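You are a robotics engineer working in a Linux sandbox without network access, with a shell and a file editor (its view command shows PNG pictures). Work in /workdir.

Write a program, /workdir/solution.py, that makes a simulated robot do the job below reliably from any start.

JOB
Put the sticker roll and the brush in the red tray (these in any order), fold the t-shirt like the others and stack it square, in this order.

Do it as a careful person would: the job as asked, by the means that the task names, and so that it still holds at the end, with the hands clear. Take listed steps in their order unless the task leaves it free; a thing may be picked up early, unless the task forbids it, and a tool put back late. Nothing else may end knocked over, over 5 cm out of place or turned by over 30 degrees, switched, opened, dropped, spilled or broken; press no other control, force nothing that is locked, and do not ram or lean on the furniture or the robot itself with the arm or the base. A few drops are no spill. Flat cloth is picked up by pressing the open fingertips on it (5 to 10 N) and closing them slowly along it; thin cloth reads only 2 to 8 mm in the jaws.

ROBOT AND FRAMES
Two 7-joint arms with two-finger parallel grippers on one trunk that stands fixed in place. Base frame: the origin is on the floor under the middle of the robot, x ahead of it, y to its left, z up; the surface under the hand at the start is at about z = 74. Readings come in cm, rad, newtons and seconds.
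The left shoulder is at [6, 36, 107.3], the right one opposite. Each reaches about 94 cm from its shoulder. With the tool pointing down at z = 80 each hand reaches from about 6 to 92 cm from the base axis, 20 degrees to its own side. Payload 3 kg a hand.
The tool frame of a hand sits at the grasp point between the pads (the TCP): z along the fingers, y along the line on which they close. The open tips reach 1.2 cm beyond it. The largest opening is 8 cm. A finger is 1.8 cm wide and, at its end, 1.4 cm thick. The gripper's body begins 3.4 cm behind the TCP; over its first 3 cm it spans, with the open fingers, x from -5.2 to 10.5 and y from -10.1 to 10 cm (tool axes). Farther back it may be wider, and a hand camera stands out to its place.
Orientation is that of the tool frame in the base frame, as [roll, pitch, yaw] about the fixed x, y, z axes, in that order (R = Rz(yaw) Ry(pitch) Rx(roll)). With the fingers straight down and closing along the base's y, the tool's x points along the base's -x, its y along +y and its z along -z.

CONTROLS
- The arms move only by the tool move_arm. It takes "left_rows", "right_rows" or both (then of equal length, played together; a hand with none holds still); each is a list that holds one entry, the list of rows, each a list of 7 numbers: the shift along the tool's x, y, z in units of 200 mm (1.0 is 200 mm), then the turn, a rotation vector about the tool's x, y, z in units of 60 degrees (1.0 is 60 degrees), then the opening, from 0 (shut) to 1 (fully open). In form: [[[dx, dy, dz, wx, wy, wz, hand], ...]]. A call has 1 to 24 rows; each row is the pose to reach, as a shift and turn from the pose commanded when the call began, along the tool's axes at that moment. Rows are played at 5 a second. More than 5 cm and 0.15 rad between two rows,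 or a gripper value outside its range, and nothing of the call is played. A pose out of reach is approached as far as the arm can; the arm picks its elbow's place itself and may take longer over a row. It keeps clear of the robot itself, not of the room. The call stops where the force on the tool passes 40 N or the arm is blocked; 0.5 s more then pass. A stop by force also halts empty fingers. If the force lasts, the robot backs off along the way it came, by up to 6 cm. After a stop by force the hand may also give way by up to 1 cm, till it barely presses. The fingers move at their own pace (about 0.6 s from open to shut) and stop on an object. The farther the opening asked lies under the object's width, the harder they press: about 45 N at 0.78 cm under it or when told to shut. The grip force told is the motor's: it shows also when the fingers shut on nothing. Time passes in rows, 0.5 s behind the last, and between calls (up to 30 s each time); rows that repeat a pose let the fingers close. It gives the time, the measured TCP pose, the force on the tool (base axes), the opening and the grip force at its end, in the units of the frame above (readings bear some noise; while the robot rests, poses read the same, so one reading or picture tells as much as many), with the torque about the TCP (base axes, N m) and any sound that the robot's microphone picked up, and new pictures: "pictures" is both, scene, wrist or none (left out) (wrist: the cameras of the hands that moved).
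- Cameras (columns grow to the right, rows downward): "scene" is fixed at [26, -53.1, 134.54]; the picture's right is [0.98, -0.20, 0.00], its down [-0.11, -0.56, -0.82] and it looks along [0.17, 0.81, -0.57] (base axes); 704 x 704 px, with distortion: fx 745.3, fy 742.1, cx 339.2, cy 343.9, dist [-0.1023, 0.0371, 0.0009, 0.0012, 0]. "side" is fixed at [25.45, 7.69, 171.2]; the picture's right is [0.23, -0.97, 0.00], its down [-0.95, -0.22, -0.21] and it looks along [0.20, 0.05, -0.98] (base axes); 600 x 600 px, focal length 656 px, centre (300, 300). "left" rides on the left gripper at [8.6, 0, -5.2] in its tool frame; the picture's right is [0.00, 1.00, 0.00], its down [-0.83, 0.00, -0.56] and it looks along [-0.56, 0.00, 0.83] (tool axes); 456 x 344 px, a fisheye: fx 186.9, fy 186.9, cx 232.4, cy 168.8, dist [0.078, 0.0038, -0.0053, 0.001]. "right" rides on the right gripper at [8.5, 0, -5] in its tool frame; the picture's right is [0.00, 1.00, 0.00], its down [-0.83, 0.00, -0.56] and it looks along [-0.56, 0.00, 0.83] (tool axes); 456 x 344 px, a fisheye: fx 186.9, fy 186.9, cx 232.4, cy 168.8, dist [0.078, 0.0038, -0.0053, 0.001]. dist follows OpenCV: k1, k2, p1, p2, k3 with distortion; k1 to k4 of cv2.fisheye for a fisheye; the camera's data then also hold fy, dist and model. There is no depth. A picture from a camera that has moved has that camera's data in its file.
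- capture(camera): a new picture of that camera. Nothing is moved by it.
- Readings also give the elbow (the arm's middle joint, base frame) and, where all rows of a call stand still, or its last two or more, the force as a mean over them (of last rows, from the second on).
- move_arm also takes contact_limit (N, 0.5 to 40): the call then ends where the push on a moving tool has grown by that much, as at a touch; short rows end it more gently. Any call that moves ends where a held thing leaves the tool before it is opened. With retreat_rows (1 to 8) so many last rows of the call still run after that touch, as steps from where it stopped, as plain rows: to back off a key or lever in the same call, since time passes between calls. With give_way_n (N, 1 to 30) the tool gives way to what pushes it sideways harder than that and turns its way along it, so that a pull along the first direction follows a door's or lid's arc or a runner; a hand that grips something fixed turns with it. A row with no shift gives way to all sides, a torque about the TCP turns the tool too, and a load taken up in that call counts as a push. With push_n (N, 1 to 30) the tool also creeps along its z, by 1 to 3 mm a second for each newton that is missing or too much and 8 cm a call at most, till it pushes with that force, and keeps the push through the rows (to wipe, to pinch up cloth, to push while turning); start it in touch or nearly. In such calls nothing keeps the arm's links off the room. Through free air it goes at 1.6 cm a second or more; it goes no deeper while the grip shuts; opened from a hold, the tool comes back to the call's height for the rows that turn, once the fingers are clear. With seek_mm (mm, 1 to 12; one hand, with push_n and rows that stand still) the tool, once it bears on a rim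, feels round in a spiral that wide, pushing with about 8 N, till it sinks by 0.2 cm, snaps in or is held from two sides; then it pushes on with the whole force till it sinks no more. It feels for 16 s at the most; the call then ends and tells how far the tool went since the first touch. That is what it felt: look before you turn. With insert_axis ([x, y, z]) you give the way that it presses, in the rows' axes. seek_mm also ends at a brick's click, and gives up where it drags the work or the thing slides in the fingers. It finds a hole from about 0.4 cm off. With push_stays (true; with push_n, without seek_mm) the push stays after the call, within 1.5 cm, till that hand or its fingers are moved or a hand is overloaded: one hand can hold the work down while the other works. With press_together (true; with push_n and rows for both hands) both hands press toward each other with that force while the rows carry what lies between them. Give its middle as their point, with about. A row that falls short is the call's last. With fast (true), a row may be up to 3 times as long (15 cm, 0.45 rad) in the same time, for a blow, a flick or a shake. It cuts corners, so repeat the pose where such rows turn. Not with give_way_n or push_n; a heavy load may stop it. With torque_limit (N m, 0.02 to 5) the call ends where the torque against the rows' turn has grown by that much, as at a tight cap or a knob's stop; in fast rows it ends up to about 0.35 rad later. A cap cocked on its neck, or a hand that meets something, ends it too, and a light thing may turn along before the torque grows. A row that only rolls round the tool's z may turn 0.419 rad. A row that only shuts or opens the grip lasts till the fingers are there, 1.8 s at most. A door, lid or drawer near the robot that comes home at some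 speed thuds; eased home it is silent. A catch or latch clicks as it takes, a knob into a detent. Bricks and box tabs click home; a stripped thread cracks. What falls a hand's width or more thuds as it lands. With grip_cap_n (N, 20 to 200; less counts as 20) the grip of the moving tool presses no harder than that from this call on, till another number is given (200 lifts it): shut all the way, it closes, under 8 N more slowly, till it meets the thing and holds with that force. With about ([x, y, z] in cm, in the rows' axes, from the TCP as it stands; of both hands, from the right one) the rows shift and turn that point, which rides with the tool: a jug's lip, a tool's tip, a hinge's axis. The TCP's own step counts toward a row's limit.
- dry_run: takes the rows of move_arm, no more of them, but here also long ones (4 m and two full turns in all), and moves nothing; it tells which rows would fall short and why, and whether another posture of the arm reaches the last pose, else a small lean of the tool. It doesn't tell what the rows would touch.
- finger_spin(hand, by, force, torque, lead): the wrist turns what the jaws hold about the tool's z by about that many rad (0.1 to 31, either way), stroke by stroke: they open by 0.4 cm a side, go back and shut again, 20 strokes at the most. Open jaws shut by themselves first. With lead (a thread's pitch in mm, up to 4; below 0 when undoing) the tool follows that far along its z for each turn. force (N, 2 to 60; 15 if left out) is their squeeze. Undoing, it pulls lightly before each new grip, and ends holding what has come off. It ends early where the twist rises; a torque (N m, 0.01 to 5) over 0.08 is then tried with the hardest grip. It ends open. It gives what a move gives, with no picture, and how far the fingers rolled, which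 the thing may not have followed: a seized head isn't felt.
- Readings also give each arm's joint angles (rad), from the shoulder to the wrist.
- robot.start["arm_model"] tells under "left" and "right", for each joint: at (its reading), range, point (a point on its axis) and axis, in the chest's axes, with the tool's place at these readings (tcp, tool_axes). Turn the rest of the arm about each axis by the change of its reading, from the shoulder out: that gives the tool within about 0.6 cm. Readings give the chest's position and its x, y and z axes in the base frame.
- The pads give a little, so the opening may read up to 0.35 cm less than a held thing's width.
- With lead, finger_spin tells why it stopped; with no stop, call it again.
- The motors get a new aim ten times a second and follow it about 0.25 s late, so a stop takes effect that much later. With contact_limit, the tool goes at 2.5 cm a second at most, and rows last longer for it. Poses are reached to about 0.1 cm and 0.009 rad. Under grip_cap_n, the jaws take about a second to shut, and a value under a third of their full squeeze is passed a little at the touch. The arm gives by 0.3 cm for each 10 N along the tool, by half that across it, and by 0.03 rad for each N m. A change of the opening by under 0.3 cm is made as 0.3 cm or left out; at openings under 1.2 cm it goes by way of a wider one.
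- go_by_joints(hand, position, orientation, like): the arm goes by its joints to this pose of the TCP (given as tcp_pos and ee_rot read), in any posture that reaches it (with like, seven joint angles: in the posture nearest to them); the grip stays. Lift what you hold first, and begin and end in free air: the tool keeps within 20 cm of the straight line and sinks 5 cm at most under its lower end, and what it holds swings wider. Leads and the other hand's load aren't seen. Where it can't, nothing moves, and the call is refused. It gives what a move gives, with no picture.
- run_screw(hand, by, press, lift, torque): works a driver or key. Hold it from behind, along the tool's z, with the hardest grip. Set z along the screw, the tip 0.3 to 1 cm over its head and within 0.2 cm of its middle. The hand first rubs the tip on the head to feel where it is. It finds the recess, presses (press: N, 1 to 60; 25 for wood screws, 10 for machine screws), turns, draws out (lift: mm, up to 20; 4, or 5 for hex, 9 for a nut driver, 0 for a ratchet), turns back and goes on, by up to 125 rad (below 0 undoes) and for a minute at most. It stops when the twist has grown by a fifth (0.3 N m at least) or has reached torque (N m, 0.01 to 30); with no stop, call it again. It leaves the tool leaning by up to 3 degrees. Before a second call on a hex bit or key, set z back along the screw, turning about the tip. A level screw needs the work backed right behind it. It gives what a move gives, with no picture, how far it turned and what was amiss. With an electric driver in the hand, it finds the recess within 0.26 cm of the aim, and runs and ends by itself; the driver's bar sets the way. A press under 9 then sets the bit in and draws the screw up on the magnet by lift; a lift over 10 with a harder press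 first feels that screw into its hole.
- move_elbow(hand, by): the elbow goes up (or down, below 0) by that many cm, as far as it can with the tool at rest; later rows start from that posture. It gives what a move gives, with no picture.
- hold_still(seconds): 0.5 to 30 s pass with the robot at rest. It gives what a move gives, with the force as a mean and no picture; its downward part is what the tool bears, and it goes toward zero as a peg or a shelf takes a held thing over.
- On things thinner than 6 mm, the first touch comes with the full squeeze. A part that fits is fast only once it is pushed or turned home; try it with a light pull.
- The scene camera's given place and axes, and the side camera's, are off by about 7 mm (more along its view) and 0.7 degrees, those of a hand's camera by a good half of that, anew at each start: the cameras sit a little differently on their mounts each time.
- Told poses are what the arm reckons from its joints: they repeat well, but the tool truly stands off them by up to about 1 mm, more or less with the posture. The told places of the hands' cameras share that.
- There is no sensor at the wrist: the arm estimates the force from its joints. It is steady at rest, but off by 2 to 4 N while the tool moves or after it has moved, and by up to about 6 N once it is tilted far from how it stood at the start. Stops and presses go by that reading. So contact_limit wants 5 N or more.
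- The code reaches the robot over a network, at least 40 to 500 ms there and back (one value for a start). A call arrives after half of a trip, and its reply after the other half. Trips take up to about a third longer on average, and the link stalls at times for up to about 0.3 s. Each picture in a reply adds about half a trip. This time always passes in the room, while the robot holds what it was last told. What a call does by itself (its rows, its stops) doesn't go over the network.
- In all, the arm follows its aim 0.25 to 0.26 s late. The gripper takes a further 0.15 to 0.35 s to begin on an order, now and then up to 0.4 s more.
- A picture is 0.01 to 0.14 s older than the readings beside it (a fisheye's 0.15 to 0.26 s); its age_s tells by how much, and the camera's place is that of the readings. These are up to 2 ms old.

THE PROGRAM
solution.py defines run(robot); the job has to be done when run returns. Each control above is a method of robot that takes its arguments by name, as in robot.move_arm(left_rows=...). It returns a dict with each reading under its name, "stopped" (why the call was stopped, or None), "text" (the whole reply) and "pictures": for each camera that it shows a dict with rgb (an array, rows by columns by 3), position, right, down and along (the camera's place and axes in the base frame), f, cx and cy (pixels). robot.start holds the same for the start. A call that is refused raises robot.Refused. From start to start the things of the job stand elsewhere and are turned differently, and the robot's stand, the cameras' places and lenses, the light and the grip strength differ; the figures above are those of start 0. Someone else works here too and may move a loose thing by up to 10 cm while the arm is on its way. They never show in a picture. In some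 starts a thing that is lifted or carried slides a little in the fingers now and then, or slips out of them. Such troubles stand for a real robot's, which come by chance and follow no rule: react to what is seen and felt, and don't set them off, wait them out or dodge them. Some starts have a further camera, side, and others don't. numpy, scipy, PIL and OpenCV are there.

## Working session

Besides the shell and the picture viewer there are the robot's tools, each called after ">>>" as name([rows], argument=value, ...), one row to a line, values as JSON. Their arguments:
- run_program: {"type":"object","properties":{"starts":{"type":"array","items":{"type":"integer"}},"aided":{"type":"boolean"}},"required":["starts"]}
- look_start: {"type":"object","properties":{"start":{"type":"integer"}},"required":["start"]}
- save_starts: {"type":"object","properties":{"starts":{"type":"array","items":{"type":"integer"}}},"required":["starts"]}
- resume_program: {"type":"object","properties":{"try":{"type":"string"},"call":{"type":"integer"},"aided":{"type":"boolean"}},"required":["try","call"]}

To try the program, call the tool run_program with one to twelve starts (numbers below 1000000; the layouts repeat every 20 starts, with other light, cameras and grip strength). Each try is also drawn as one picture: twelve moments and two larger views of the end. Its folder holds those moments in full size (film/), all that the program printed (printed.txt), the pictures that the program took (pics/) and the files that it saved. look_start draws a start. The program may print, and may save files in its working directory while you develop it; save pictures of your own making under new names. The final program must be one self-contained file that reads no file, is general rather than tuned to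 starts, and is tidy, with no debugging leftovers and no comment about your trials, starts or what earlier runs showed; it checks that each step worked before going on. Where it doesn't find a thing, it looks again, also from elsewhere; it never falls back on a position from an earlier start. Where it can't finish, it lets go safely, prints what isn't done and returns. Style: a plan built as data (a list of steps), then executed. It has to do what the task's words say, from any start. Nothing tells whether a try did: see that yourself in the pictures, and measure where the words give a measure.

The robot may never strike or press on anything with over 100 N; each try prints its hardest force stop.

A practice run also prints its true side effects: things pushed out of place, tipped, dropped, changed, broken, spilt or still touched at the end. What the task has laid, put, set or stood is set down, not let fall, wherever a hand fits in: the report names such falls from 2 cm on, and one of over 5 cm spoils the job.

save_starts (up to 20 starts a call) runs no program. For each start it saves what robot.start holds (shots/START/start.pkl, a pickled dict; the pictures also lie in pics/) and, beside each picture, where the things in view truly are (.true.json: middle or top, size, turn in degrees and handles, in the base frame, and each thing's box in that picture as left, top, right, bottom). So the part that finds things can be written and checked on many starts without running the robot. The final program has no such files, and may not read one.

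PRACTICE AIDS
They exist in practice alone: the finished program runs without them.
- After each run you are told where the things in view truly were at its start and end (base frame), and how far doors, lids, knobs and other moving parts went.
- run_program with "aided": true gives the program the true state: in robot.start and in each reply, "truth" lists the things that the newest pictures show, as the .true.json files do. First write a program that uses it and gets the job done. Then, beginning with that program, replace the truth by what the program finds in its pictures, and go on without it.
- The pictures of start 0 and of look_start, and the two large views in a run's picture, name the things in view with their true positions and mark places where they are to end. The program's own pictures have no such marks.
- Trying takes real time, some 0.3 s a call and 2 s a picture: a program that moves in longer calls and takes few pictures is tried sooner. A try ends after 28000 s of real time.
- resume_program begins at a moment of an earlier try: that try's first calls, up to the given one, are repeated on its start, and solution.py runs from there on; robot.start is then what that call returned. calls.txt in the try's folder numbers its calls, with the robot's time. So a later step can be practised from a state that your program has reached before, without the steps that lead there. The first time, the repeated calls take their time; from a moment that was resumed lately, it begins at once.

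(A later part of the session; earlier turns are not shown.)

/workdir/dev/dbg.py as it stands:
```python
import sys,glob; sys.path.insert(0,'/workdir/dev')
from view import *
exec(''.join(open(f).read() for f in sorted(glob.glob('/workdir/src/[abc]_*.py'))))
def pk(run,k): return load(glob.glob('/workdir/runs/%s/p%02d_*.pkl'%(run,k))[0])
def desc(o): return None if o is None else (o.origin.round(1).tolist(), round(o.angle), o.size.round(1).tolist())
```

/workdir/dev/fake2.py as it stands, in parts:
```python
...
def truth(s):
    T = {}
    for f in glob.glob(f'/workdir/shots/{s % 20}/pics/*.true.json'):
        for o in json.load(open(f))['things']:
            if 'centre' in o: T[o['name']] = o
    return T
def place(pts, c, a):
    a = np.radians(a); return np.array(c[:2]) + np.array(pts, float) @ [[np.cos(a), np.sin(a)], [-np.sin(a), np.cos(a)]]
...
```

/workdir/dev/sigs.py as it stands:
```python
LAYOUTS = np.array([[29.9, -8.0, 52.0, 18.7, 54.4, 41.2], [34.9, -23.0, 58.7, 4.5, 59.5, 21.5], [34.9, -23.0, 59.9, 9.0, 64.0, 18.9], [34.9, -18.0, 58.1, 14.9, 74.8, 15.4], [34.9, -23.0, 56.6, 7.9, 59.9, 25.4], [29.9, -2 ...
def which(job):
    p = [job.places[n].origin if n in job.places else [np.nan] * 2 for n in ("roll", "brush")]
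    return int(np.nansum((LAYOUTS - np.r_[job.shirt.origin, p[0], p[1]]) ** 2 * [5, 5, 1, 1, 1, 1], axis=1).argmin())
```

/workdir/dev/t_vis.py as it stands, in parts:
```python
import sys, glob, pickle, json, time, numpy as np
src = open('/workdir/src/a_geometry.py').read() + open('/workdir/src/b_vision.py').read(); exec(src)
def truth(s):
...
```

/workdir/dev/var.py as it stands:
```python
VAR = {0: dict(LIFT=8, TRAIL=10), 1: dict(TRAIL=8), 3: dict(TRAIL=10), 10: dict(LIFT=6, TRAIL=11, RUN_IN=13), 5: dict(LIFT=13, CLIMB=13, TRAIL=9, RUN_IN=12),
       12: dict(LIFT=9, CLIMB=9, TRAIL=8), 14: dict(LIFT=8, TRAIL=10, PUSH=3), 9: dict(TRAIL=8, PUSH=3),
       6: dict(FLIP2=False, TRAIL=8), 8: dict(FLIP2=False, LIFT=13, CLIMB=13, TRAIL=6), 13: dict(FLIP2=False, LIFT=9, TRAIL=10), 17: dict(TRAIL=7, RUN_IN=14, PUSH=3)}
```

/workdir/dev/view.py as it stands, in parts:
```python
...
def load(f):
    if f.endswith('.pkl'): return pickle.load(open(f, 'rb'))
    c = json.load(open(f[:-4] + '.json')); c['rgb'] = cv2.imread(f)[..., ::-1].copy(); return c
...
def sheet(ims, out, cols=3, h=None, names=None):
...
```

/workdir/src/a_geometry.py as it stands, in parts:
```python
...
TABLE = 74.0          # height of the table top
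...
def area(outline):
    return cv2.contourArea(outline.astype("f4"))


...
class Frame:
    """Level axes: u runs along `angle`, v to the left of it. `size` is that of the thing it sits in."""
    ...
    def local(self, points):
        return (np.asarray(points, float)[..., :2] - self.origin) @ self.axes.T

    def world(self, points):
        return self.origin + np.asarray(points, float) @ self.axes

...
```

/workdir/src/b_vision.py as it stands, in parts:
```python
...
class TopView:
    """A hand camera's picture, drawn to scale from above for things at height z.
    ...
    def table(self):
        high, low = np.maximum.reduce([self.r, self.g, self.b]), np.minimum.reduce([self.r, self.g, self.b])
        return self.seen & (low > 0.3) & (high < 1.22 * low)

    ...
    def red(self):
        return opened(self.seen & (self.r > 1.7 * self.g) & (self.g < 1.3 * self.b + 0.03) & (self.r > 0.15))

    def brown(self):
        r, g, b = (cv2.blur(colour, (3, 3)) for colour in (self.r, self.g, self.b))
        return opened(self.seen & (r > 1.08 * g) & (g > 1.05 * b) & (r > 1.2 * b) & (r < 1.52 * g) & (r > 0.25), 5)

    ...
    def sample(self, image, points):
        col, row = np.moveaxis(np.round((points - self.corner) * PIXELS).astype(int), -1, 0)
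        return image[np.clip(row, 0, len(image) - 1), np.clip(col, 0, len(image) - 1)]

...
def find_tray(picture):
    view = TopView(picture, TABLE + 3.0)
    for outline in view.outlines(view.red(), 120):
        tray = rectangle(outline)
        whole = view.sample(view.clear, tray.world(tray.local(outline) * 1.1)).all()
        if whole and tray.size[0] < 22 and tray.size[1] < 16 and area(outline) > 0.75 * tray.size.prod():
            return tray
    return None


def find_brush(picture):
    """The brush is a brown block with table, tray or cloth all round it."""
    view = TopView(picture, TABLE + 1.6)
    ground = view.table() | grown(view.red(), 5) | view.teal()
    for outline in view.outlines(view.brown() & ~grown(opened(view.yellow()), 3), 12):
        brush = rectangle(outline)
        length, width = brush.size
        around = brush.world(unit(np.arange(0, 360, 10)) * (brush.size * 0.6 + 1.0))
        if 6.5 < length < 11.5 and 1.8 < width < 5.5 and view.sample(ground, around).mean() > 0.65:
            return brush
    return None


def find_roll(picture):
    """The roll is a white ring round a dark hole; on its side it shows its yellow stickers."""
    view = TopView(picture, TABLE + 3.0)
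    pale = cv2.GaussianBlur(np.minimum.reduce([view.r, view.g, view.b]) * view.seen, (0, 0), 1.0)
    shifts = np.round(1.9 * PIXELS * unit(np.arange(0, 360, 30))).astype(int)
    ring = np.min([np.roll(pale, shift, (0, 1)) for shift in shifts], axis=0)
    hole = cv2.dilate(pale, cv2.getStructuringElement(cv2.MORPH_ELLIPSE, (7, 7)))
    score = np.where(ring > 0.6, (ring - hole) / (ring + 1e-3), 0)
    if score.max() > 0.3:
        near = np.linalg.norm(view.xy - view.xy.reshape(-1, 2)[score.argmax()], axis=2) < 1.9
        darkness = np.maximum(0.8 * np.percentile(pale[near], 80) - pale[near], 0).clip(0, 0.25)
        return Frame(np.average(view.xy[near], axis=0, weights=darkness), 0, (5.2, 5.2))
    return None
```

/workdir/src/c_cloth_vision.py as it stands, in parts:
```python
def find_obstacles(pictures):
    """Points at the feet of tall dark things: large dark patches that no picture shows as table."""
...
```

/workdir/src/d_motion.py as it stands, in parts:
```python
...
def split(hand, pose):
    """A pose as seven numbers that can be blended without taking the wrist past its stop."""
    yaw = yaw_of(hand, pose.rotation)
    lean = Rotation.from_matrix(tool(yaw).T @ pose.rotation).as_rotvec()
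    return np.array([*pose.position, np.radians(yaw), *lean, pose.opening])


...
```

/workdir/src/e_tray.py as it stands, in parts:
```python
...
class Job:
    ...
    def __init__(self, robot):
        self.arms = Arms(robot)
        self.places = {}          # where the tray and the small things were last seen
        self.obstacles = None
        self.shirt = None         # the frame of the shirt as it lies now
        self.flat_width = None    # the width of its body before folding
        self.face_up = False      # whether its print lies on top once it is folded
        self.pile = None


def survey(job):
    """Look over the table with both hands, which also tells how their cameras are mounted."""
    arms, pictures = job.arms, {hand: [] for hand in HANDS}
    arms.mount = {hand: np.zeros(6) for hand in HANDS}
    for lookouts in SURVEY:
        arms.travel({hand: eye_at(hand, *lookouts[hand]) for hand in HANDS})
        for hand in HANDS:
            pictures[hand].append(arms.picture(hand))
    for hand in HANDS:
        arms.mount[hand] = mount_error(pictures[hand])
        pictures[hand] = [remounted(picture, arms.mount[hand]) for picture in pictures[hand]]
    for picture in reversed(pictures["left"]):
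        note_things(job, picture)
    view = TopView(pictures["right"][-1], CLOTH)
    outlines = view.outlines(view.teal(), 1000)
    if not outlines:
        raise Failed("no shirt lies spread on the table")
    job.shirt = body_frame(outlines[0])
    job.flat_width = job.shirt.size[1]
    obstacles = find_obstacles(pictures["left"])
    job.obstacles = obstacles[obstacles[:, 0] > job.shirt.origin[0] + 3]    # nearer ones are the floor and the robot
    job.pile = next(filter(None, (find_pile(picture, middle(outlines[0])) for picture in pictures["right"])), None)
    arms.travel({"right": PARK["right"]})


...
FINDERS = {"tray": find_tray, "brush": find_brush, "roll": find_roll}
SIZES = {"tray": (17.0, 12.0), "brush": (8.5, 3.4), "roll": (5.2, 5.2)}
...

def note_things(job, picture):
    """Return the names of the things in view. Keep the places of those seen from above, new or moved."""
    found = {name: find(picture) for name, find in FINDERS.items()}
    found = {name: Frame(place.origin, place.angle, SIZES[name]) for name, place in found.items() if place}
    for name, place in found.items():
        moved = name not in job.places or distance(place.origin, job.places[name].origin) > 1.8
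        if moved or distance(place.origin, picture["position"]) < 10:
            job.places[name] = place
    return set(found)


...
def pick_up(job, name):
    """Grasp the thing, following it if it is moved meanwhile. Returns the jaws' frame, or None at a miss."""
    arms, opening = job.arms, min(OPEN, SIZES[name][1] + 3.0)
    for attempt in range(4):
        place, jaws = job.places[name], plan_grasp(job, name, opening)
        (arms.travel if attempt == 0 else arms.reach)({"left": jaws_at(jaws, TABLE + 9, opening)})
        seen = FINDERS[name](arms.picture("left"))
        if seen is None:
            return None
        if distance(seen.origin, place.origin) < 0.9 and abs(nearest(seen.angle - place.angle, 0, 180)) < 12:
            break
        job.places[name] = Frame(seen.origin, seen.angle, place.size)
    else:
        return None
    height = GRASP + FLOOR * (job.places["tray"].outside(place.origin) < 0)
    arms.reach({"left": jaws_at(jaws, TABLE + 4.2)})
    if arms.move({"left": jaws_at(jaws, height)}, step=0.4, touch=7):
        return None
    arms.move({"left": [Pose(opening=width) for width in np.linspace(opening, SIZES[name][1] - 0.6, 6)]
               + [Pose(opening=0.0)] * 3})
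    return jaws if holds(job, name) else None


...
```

```bash
cd /workdir; python3 - <<'E'
import re
s=open('src/b_vision.py').read()
s=s.replace("whole = view.sample(view.clear, tray.world(tray.local(outline) * 1.1)).all()","whole = view.sample(view.seen, tray.world(tray.local(outline) * 1.1)).all()")
s=s.replace("if whole and tray.size[0] < 22 and tray.size[1] < 16 and area(outline) > 0.75 * tray.size.prod():","if whole and 15 < tray.size[0] < 22 and 10 < tray.size[1] < 16 and area(outline) > 0.8 * tray.size.prod():")
open('src/b_vision.py','w').write(s)
E
cat > /tmp/chk.py <<'E'
exec(open('/workdir/dev/dbg.py').read())
from fake2 import truth
import os
for run in sorted(glob.glob('/workdir/runs/011_*')):
    s=int(run.split('start')[1]); T=truth(s)
    print('==',s,'tray',np.round(T['red tray']['centre'][:2],1),round(T['red tray']['yaw']),'brush',np.round(T['brush']['centre'][:2],1),'x0',T['teal t-shirt']['corners'][0][0])
    for f in sorted(glob.glob(run+'/p*_locate.pkl'))[:9]:
        p=load(f); t=find_tray(p); b=find_brush(p)
        print('  ',os.path.basename(f)[:3],np.round(p['position']),desc(t),desc(b))
E
python3 /tmp/chk.py | cut -c1-170
```

```text
== 40 tray [38. 28.] -90 brush [54.4 41.2] x0 29.9
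   p07 [ 40.  28. 102.] ([38.0, 28.0], -90, [16.7, 11.7]) ([24.2, 34.1], -90, [7.7, 4.7])
   p08 [ 55.  41. 102.] ([38.5, 28.3], -90, [16.8, 12.3]) ([54.4, 41.1], 25, [8.7, 3.5])
   p10 [ 40.  28. 102.] ([38.0, 28.0], -90, [16.5, 11.7]) ([24.1, 33.9], -90, [8.3, 4.7])
   p11 [ 39.  25. 102.] ([38.0, 27.9], -90, [16.7, 11.7]) ([23.9, 31.6], -90, [8.7, 4.8])
   p12 [ 40.  27. 102.] ([38.0, 28.1], -90, [16.7, 11.7]) ([24.2, 33.8], -90, [8.2, 4.7])
   p13 [ 52.  19. 102.] ([38.3, 27.9], -90, [16.8, 12.0]) ([37.8, 25.3], 0, [8.7, 3.2])
   p15 [ 40.  27. 102.] ([37.9, 28.0], -90, [16.7, 11.8]) ([24.1, 33.5], -90, [8.5, 4.5])
   p16 [ 41.  32. 102.] ([38.0, 28.0], -90, [16.5, 11.8]) ([24.3, 36.9], -90, [8.0, 4.5])
== 41 tray [43. 13.] -90 brush [59.5 21.5] x0 34.9
   p07 [ 43.  13. 102.] ([43.0, 12.8], -90, [16.5, 11.5]) ([59.6, 20.7], -55, [7.5, 4.4])
   p08 [ 59.  21. 102.] ([43.6, 13.2], -90, [16.5, 12.3]) ([59.5, 21.5], -55, [8.5, 3.6])
   p10 [ 43.  13. 102.] ([43.1, 12.9], -90, [16.5, 11.5]) ([64.7, 12.9], -56, [8.8, 4.3])
   p11 [ 64.  13. 102.] None ([64.8, 13.1], -56, [8.6, 3.7])
   p13 [ 45.  13. 102.] ([43.1, 12.9], -90, [16.3, 11.5]) ([64.6, 12.9], -56, [8.8, 4.2])
   p14 [ 64.  13. 102.] None ([64.8, 13.1], -56, [8.5, 3.6])
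   p16 [ 45.  13. 102.] ([43.0, 12.8], -90, [16.5, 11.5]) ([28.9, 18.9], -90, [9.0, 5.3])
   p17 [ 64.  13. 102.] None ([64.9, 13.0], -56, [8.6, 3.6])
   p19 [ 45.  13. 102.] ([43.1, 12.8], -90, [16.5, 11.5]) ([64.5, 12.8], -57, [8.8, 4.2])
== 42 tray [43. 13.] -90 brush [64.  18.9] x0 34.9
   p07 [ 44.  13. 102.] ([43.2, 12.9], -90, [16.5, 11.7]) ([64.1, 18.9], 27, [9.7, 3.7])
   p08 [ 64.  19. 102.] None ([64.2, 18.8], 27, [8.6, 3.4])
   p10 [ 45.  13. 102.] ([43.2, 12.9], -90, [16.5, 11.7]) ([64.3, 18.7], 27, [9.5, 3.8])
   p11 [ 64.  19. 102.] None ([64.4, 18.7], 27, [8.7, 3.4])
   p13 [ 45.  13. 102.] ([43.2, 13.0], -90, [16.5, 11.5]) ([64.3, 18.6], 27, [9.5, 3.8])
   p14 [ 64.  19. 102.] None ([64.4, 18.6], 27, [8.7, 3.5])
   p16 [ 45.  13. 102.] ([43.3, 12.9], -90, [16.7, 11.7]) None
   p17 [ 64.  19. 102.] None ([69.9, 20.8], 27, [8.7, 3.5])
   p18 [ 69.  20. 102.] None ([69.8, 20.8], 27, [8.7, 3.4])
== 43 tray [43. 18.] -90 brush [74.8 15.4] x0 34.9
   p07 [ 43.  18. 102.] ([42.9, 18.0], -90, [16.7, 11.7]) None
   p08 [ 68.  17. 102.] None ([74.7, 15.4], -83, [8.7, 3.7])
   p10 [ 43.  18. 102.] ([43.0, 18.0], -90, [16.7, 11.7]) ([42.6, 14.8], 0, [8.5, 3.5])
   p11 [ 45.  15. 102.] ([43.0, 18.1], -90, [16.7, 11.7]) ([29.0, 22.2], -90, [7.7, 5.0])
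   p12 [ 43.  18. 102.] ([42.9, 18.0], -90, [16.7, 11.7]) ([42.5, 14.7], 0, [8.7, 3.3])
   p13 [ 58.  15. 102.] ([43.4, 18.2], -90, [16.7, 12.2]) ([41.9, 15.0], 0, [8.5, 3.3])
   p15 [ 44.  18. 102.] ([42.9, 18.0], -90, [16.7, 11.7]) ([42.5, 14.7], 0, [8.7, 3.5])
   p16 [ 44.  22. 102.] ([42.9, 18.1], -90, [16.7, 11.8]) ([42.5, 14.8], 0, [8.8, 3.7])
== 45 tray [38. 13.] -90 brush [53.2  7.6] x0 29.9
   p07 [ 38.  13. 102.] ([37.6, 12.7], 89, [16.3, 11.5]) ([23.7, 19.4], -90, [8.2, 5.2])
   p08 [ 52.   7. 102.] ([38.3, 12.7], -90, [16.3, 11.8]) ([52.7, 7.2], 74, [8.4, 3.4])
   p10 [ 38.  13. 102.] ([37.6, 12.7], -90, [16.2, 11.3]) ([23.8, 19.2], -90, [7.8, 5.2])
   p11 [ 52.   7. 102.] ([38.3, 12.7], -90, [16.2, 11.8]) ([52.7, 7.3], 73, [8.4, 3.4])
   p13 [ 38.  13. 102.] ([37.6, 12.7], -90, [16.2, 11.3]) ([23.8, 19.2], -90, [7.7, 5.0])
   p14 [ 52.   7. 102.] ([38.3, 12.7], -90, [16.3, 11.8]) ([52.7, 7.3], 73, [8.4, 3.4])
   p16 [ 38.  13. 102.] ([37.5, 12.7], -90, [16.2, 11.5]) ([23.8, 19.0], -90, [8.2, 5.0])
   p17 [ 52.   7. 102.] ([38.3, 12.6], -90, [16.3, 11.8]) ([52.7, 7.2], 73, [8.4, 3.4])
   p19 [ 38.  13. 102.] ([37.6, 12.7], -90, [16.2, 11.5]) ([23.8, 19.1], -90, [8.3, 5.2])
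== 47 tray [38. 23.] -90 brush [65.  30.4] x0 29.9
   p07 [ 38.  23. 102.] ([37.9, 23.0], -90, [16.7, 11.8]) ([23.8, 30.0], -90, [6.5, 5.0])
   p08 [ 64.  31. 102.] None ([64.9, 30.4], -69, [8.6, 3.7])
   p10 [ 38.  23. 102.] ([37.9, 23.1], -90, [16.7, 11.7]) ([23.7, 29.7], -90, [7.0, 5.0])
   p11 [ 39.  26. 102.] ([37.9, 23.1], -90, [16.7, 11.7]) ([23.9, 31.8], -90, [7.0, 4.7])
   p12 [ 38.  23. 102.] ([37.8, 23.0], -90, [16.7, 11.8]) ([23.8, 29.5], -90, [7.2, 4.8])
   p13 [ 60.  19. 102.] None None
   p15 [ 38.  23. 102.] ([37.9, 23.1], -90, [16.7, 11.7]) ([23.8, 29.7], -90, [7.0, 4.8])
   p16 [ 37.  20. 102.] ([37.9, 22.9], -90, [16.7, 11.7]) ([23.6, 27.0], -90, [7.5, 5.2])
== 49 tray [33. 18.] -90 brush [55.9 21.9] x0 24.9
   p07 [ 36.  17. 102.] ([33.2, 18.3], -90, [17.0, 11.8]) ([56.3, 22.3], -18, [9.1, 4.1])
   p08 [ 57.  22. 102.] None ([56.1, 22.2], -18, [8.8, 3.7])
   p10 [ 36.  17. 102.] ([33.1, 18.3], -90, [16.8, 11.8]) ([33.1, 15.2], 0, [8.8, 3.3])
   p11 [ 34.  15. 102.] ([33.2, 18.3], -90, [16.8, 12.0]) ([33.2, 15.4], 0, [8.8, 3.3])
   p12 [ 36.  17. 102.] ([33.1, 18.3], -90, [17.0, 11.8]) ([33.2, 15.3], 0, [8.7, 3.3])
   p13 [ 41.  34. 102.] ([33.1, 18.3], -90, [17.5, 12.0]) ([32.9, 14.2], 0, [8.8, 3.5])
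   p15 [ 36.  17. 102.] ([33.2, 18.2], -90, [17.0, 11.8]) ([33.2, 15.3], 0, [8.8, 3.5])
   p16 [ 37.  20. 102.] ([33.2, 18.3], -90, [17.0, 12.0]) ([33.1, 15.1], 0, [8.8, 3.7])
== 50 tray [48.8 38.5] -101 brush [63.7 34.6] x0 34.9
   p07 [ 50.  39. 102.] ([49.0, 38.6], 79, [17.0, 11.9]) ([64.3, 34.6], -23, [9.2, 3.8])
   p08 [ 65.  35. 102.] None ([64.0, 34.7], -23, [8.7, 3.7])
   p10 [ 50.  39. 102.] ([49.0, 38.6], 79, [17.0, 11.9]) ([48.6, 35.3], -12, [8.9, 3.5])
   p11 [ 49.  36. 102.] ([49.0, 38.6], 79, [17.0, 12.0]) ([48.7, 35.5], -12, [8.9, 3.4])
   p12 [ 49.  39. 102.] ([49.0, 38.5], 79, [17.1, 12.0]) ([48.6, 35.3], -11, [8.9, 3.5])
   p13 [ 43.  23. 102.] ([49.0, 38.3], 79, [17.6, 12.0]) ([49.0, 35.9], -11, [8.7, 3.7])
   p15 [ 49.  39. 102.] ([49.0, 38.6], 79, [17.0, 12.0]) ([48.6, 35.4], -12, [8.8, 3.6])
   p16 [ 50.  43. 102.] ([49.0, 38.6], 79, [17.0, 11.9]) ([48.6, 35.2], -12, [9.0, 3.8])
== 52 tray [33. 13.] -90 brush [46.  20.5] x0 24.9
   p07 [ 33.  13. 102.] ([32.9, 13.1], -90, [16.7, 11.7]) ([46.0, 20.5], 62, [8.9, 3.7])
   p08 [ 45.  20. 102.] ([33.3, 13.2], -90, [16.3, 11.8]) ([45.9, 20.6], 62, [8.5, 3.4])
   p10 [ 33.  13. 102.] ([32.9, 13.0], -90, [16.5, 11.7]) ([46.0, 20.5], 61, [8.9, 3.8])
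   p11 [ 45.  20. 102.] ([33.2, 13.3], -90, [16.5, 11.8]) ([45.9, 20.6], 61, [8.6, 3.4])
   p13 [ 33.  13. 102.] ([32.9, 13.0], -90, [16.5, 11.5]) ([46.0, 20.5], 62, [9.0, 3.8])
   p14 [ 45.  20. 102.] ([33.3, 13.3], -90, [16.3, 11.8]) ([45.9, 20.6], 61, [8.6, 3.4])
   p16 [ 33.  13. 102.] ([32.8, 13.1], -90, [16.5, 11.7]) ([45.9, 20.5], 62, [9.0, 3.7])
   p17 [ 45.  20. 102.] ([33.1, 13.2], -90, [16.5, 11.8]) ([45.9, 20.6], 62, [8.6, 3.4])
   p19 [ 33.  13. 102.] ([32.9, 13.0], -90, [16.5, 11.5]) ([46.0, 20.4], 62, [9.0, 3.7])
== 53 tray [33. 23.] -90 brush [49.6 35.6] x0 24.9
   p07 [ 38.  21. 102.] ([32.9, 22.8], -90, [16.5, 11.7]) None
   p08 [ 50.  36. 102.] ([33.6, 23.4], -90, [16.5, 12.0]) ([49.5, 35.5], 87, [8.5, 3.5])
   p10 [ 38.  22. 102.] ([33.0, 22.9], -90, [16.3, 11.7]) ([49.0, 35.4], 79, [9.3, 3.7])
   p11 [ 50.  36. 102.] ([33.6, 23.4], -90, [16.5, 12.2]) ([49.4, 35.5], 87, [8.5, 3.5])
   p13 [ 38.  22. 102.] ([33.0, 22.9], -90, [16.5, 11.7]) ([49.0, 35.4], 77, [9.2, 3.7])
   p14 [ 50.  36. 102.] ([33.6, 23.4], -90, [16.5, 12.2]) ([49.5, 35.4], 87, [8.5, 3.5])
   p16 [ 38.  22. 102.] ([33.0, 22.9], -90, [16.3, 11.7]) ([48.7, 35.5], 72, [9.2, 3.6])
   p17 [ 49.  36. 102.] ([33.6, 23.3], -90, [16.5, 12.2]) ([49.4, 35.4], 87, [8.4, 3.5])
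   p19 [ 38.  21. 102.] ([32.9, 22.8], -90, [16.3, 11.7]) ([48.8, 35.4], 76, [9.3, 3.6])
== 54 tray [36.5 17.7] -178 brush [52.8  9.6] x0 24.9
   p07 [ 37.  18. 102.] ([36.5, 17.7], 1, [16.9, 11.9]) ([53.0, 9.2], 3, [9.2, 4.2])
   p08 [ 53.   9. 102.] None ([52.9, 9.6], 3, [8.7, 3.5])
   p10 [ 37.  17. 102.] ([36.5, 17.7], 1, [16.9, 11.9]) ([34.0, 17.8], -90, [8.8, 3.5])
   p11 [ 35.  17. 102.] ([36.6, 17.7], 2, [16.9, 11.9]) ([34.1, 17.8], -90, [8.7, 3.3])
   p12 [ 37.  17. 102.] ([36.6, 17.7], 2, [16.9, 11.9]) ([34.0, 17.7], -90, [8.8, 3.3])
   p13 [ 63.  15. 102.] None None
   p15 [ 37.  18. 102.] ([36.5, 17.7], 1, [16.9, 11.9]) ([34.0, 17.8], 88, [8.7, 3.5])
   p16 [ 40.  17. 102.] ([36.6, 17.8], 1, [16.9, 11.9]) ([34.0, 17.8], -90, [8.7, 3.5])
== 56 tray [43. 13.] -90 brush [64.2 23.7] x0 34.9
   p07 [ 43.  13. 102.] ([42.9, 13.3], -90, [16.7, 11.7]) ([64.0, 24.0], 20, [9.5, 3.6])
   p08 [ 64.  24. 102.] None ([64.1, 24.1], 21, [8.6, 3.5])
   p10 [ 44.  14. 102.] ([43.0, 13.3], -90, [16.7, 11.7]) ([44.0, 11.0], 0, [8.5, 3.3])
   p11 [ 44.  11. 102.] ([43.0, 13.3], -90, [16.7, 11.7]) ([44.0, 11.1], 0, [8.3, 3.3])
   p12 [ 43.  13. 102.] ([42.9, 13.4], -90, [16.7, 11.7]) ([44.0, 11.0], 0, [8.5, 3.5])
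   p13 [ 55.   3. 102.] ([43.2, 13.2], -90, [16.8, 12.0]) ([43.7, 11.3], 0, [8.3, 3.3])
   p15 [ 43.  13. 102.] ([42.9, 13.3], -90, [16.5, 11.7]) ([44.0, 11.1], 0, [8.5, 3.3])
   p16 [ 43.  17. 102.] ([43.0, 13.4], -90, [16.7, 11.7]) ([43.9, 11.0], 0, [8.5, 3.5])
```

```bash
cd /workdir; cat > /tmp/chk2.py <<'E'
exec(open('/workdir/dev/dbg.py').read())
ims=[]
for run,k in (('011_start40',7),('011_start45',7),('011_start47',7)):
    p=pk(run,k); v=TopView(p,TABLE+1.6)
    im=np.clip(np.dstack([v.r,v.g,v.b])*170,0,255).astype('u1')*v.seen[...,None]
    m=np.dstack([v.brown(),v.table(),v.red()]).astype('u1')*200
    ims+= [im[100:500,100:500],m[100:500,100:500]]
sheet(ims,'/workdir/v/a.jpg',2,330)
E
python3 /tmp/chk2.py
```

```text
(no output)
```

View /workdir/v/a.jpg

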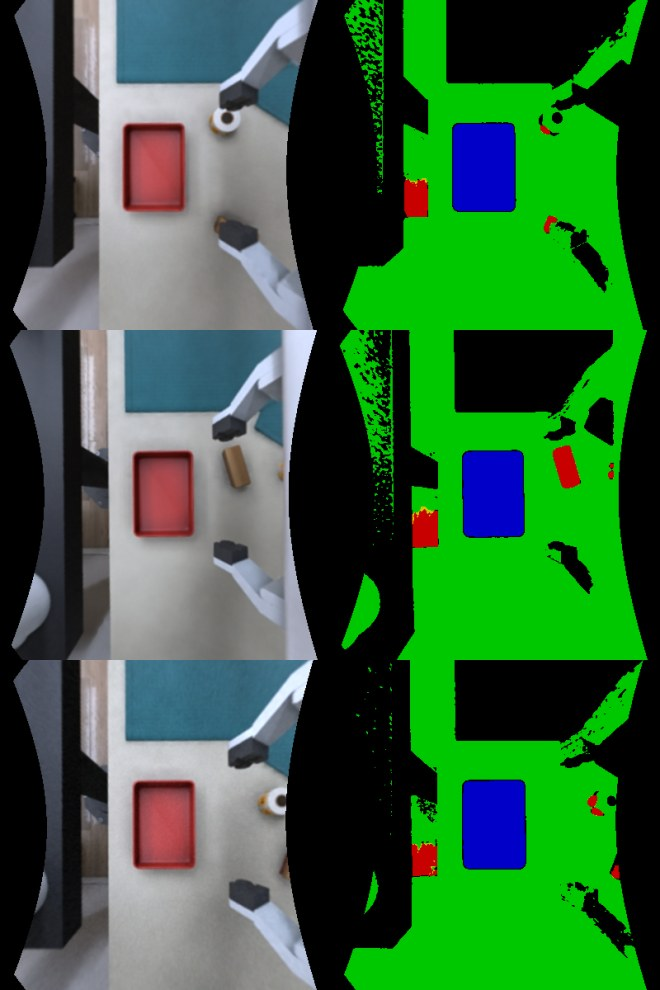

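```bash
cd /workdir; python3 - <<'E'
s=open('src/b_vision.py').read()
s=s.replace("""0.8 * tray.size.prod():
            return tray
    return None
""","""0.8 * tray.size.prod():
            yield tray
""")
s=s.replace("""> 0.65:
            return brush
    return None
""","""> 0.65:
            yield brush
""")
s=s.replace("""        return Frame(np.average(view.xy[near], axis=0, weights=darkness), 0, (5.2, 5.2))
    return None
""","""        yield Frame(np.average(view.xy[near], axis=0, weights=darkness), 0)
""")
s=s.replace('"""The roll is a white ring round a dark hole; on its side it shows its yellow stickers."""','"""The roll is a white ring round a dark hole."""')
open('src/b_vision.py','w').write(s)
s=open('src/e_tray.py').read()
s=s.replace("""    for picture in reversed(pictures["left"]):
        note_things(job, picture)
    view =""","""    view =""")
s=s.replace("""    obstacles = find_obstacles(pictures["left"])
    job.obstacles = obstacles[obstacles[:, 0] > job.shirt.origin[0] + 3]    # nearer ones are the floor and the robot
""","""    job.front = job.shirt.origin[0] - 3
    for picture in reversed(pictures["left"]):
        note_things(job, picture)
    obstacles = find_obstacles(pictures["left"])
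    job.obstacles = obstacles[obstacles[:, 0] > job.front + 6]
""")
s=s.replace("""        self.obstacles = None
""","""        self.obstacles = None
        self.front = None         # what shows nearer to the robot than this is the floor
""")
s=s.replace("""        self.face_up = False      # whether its print lies on top once it is folded
""","")
s=s.replace('''def note_things(job, picture):''','''def see_thing(job, name, picture):
    places = (place for place in FINDERS[name](picture) if place.origin[0] > job.front)
    return next((Frame(place.origin, place.angle, SIZES[name]) for place in places), None)


def note_things(job, picture):''')
s=s.replace("""    found = {name: find(picture) for name, find in FINDERS.items()}
    found = {name: Frame(place.origin, place.angle, SIZES[name]) for name, place in found.items() if place}
""","""    found = {name: place for name in FINDERS for place in [see_thing(job, name, picture)] if place}
""")
s=s.replace("""seen = FINDERS[name](arms.picture("left"))""","""seen = see_thing(job, name, arms.picture("left"))""")
s=s.replace("job.places[name] = Frame(seen.origin, seen.angle, place.size)","job.places[name] = seen")
open('src/e_tray.py','w').write(s)
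E
./build.sh dev/sigs.py dev/var.py dev/hook.py; mkdir -p /tmp/w/r; cd /tmp/w/r; time python3 /workdir/dev/fake2.py 14 10 6 12 2>&1 | cut -c1-200
```

```text
layout 14 {'LIFT': 8, 'TRAIL': 10, 'PUSH': 3}
folded [ 42.9 -14. ] 0.0 [25.2 20.8]
folded [ 42.9 -14. ] 180.0 [25.2 21. ]
pile [ 39.9 -63. ] 10.0 [23.5 20.5]
over [-0.4 -0.3] [-0.4 -0.3] print [-5.7  0. ] -0.1
Done
== 14 time 241 [('roll', [-3.0, 0.0], 150), ('brush', [3.2, 0.0], 90)]
layout 10 {'LIFT': 6, 'TRAIL': 11, 'RUN_IN': 13}
folded [52.9 -8.1] 0.0 [25.2 20.8]
folded [52.8 -8. ] 180.0 [25.2 20.8]
pile [ 49.9 -48. ] 10.1 [23.5 20.5]
over [-0.4 -0.3] [-0.4 -0.3] print [-5.7  0. ] -0.1
Done
== 10 time 224 [('roll', [-3.0, -0.0], 30), ('brush', [3.1, -0.0], 90)]
layout 6 {'FLIP2': False, 'TRAIL': 8}
folded [47.9 -7.9] -0.0 [25.2 21. ]
pile [ 44.9 -48. ] 9.7 [23.5 20.5]
over [-0.4 -0.4] [-0.4 -0.3] print [-5.7  0.1] 0.2
Done
== 6 time 202 [('roll', [-4.0, 0.1], 30), ('brush', [3.1, 0.1], 90)]
layout 12 {'LIFT': 9, 'CLIMB': 9, 'TRAIL': 8}
folded [ 42.9 -14. ] 0.0 [25.2 20.8]
pile [ 39.9 -63. ] 10.0 [23.5 20.5]
over [-0.4 -0.3] [-0.4 -0.3] print [-5.7  0. ] -0.1
Done
== 12 time 218 [('roll', [-4.0, -0.0], 30), ('brush', [3.1, -0.0], 90)]
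real	0m28.393s
user	0m28.305s
sys	0m0.919s
```

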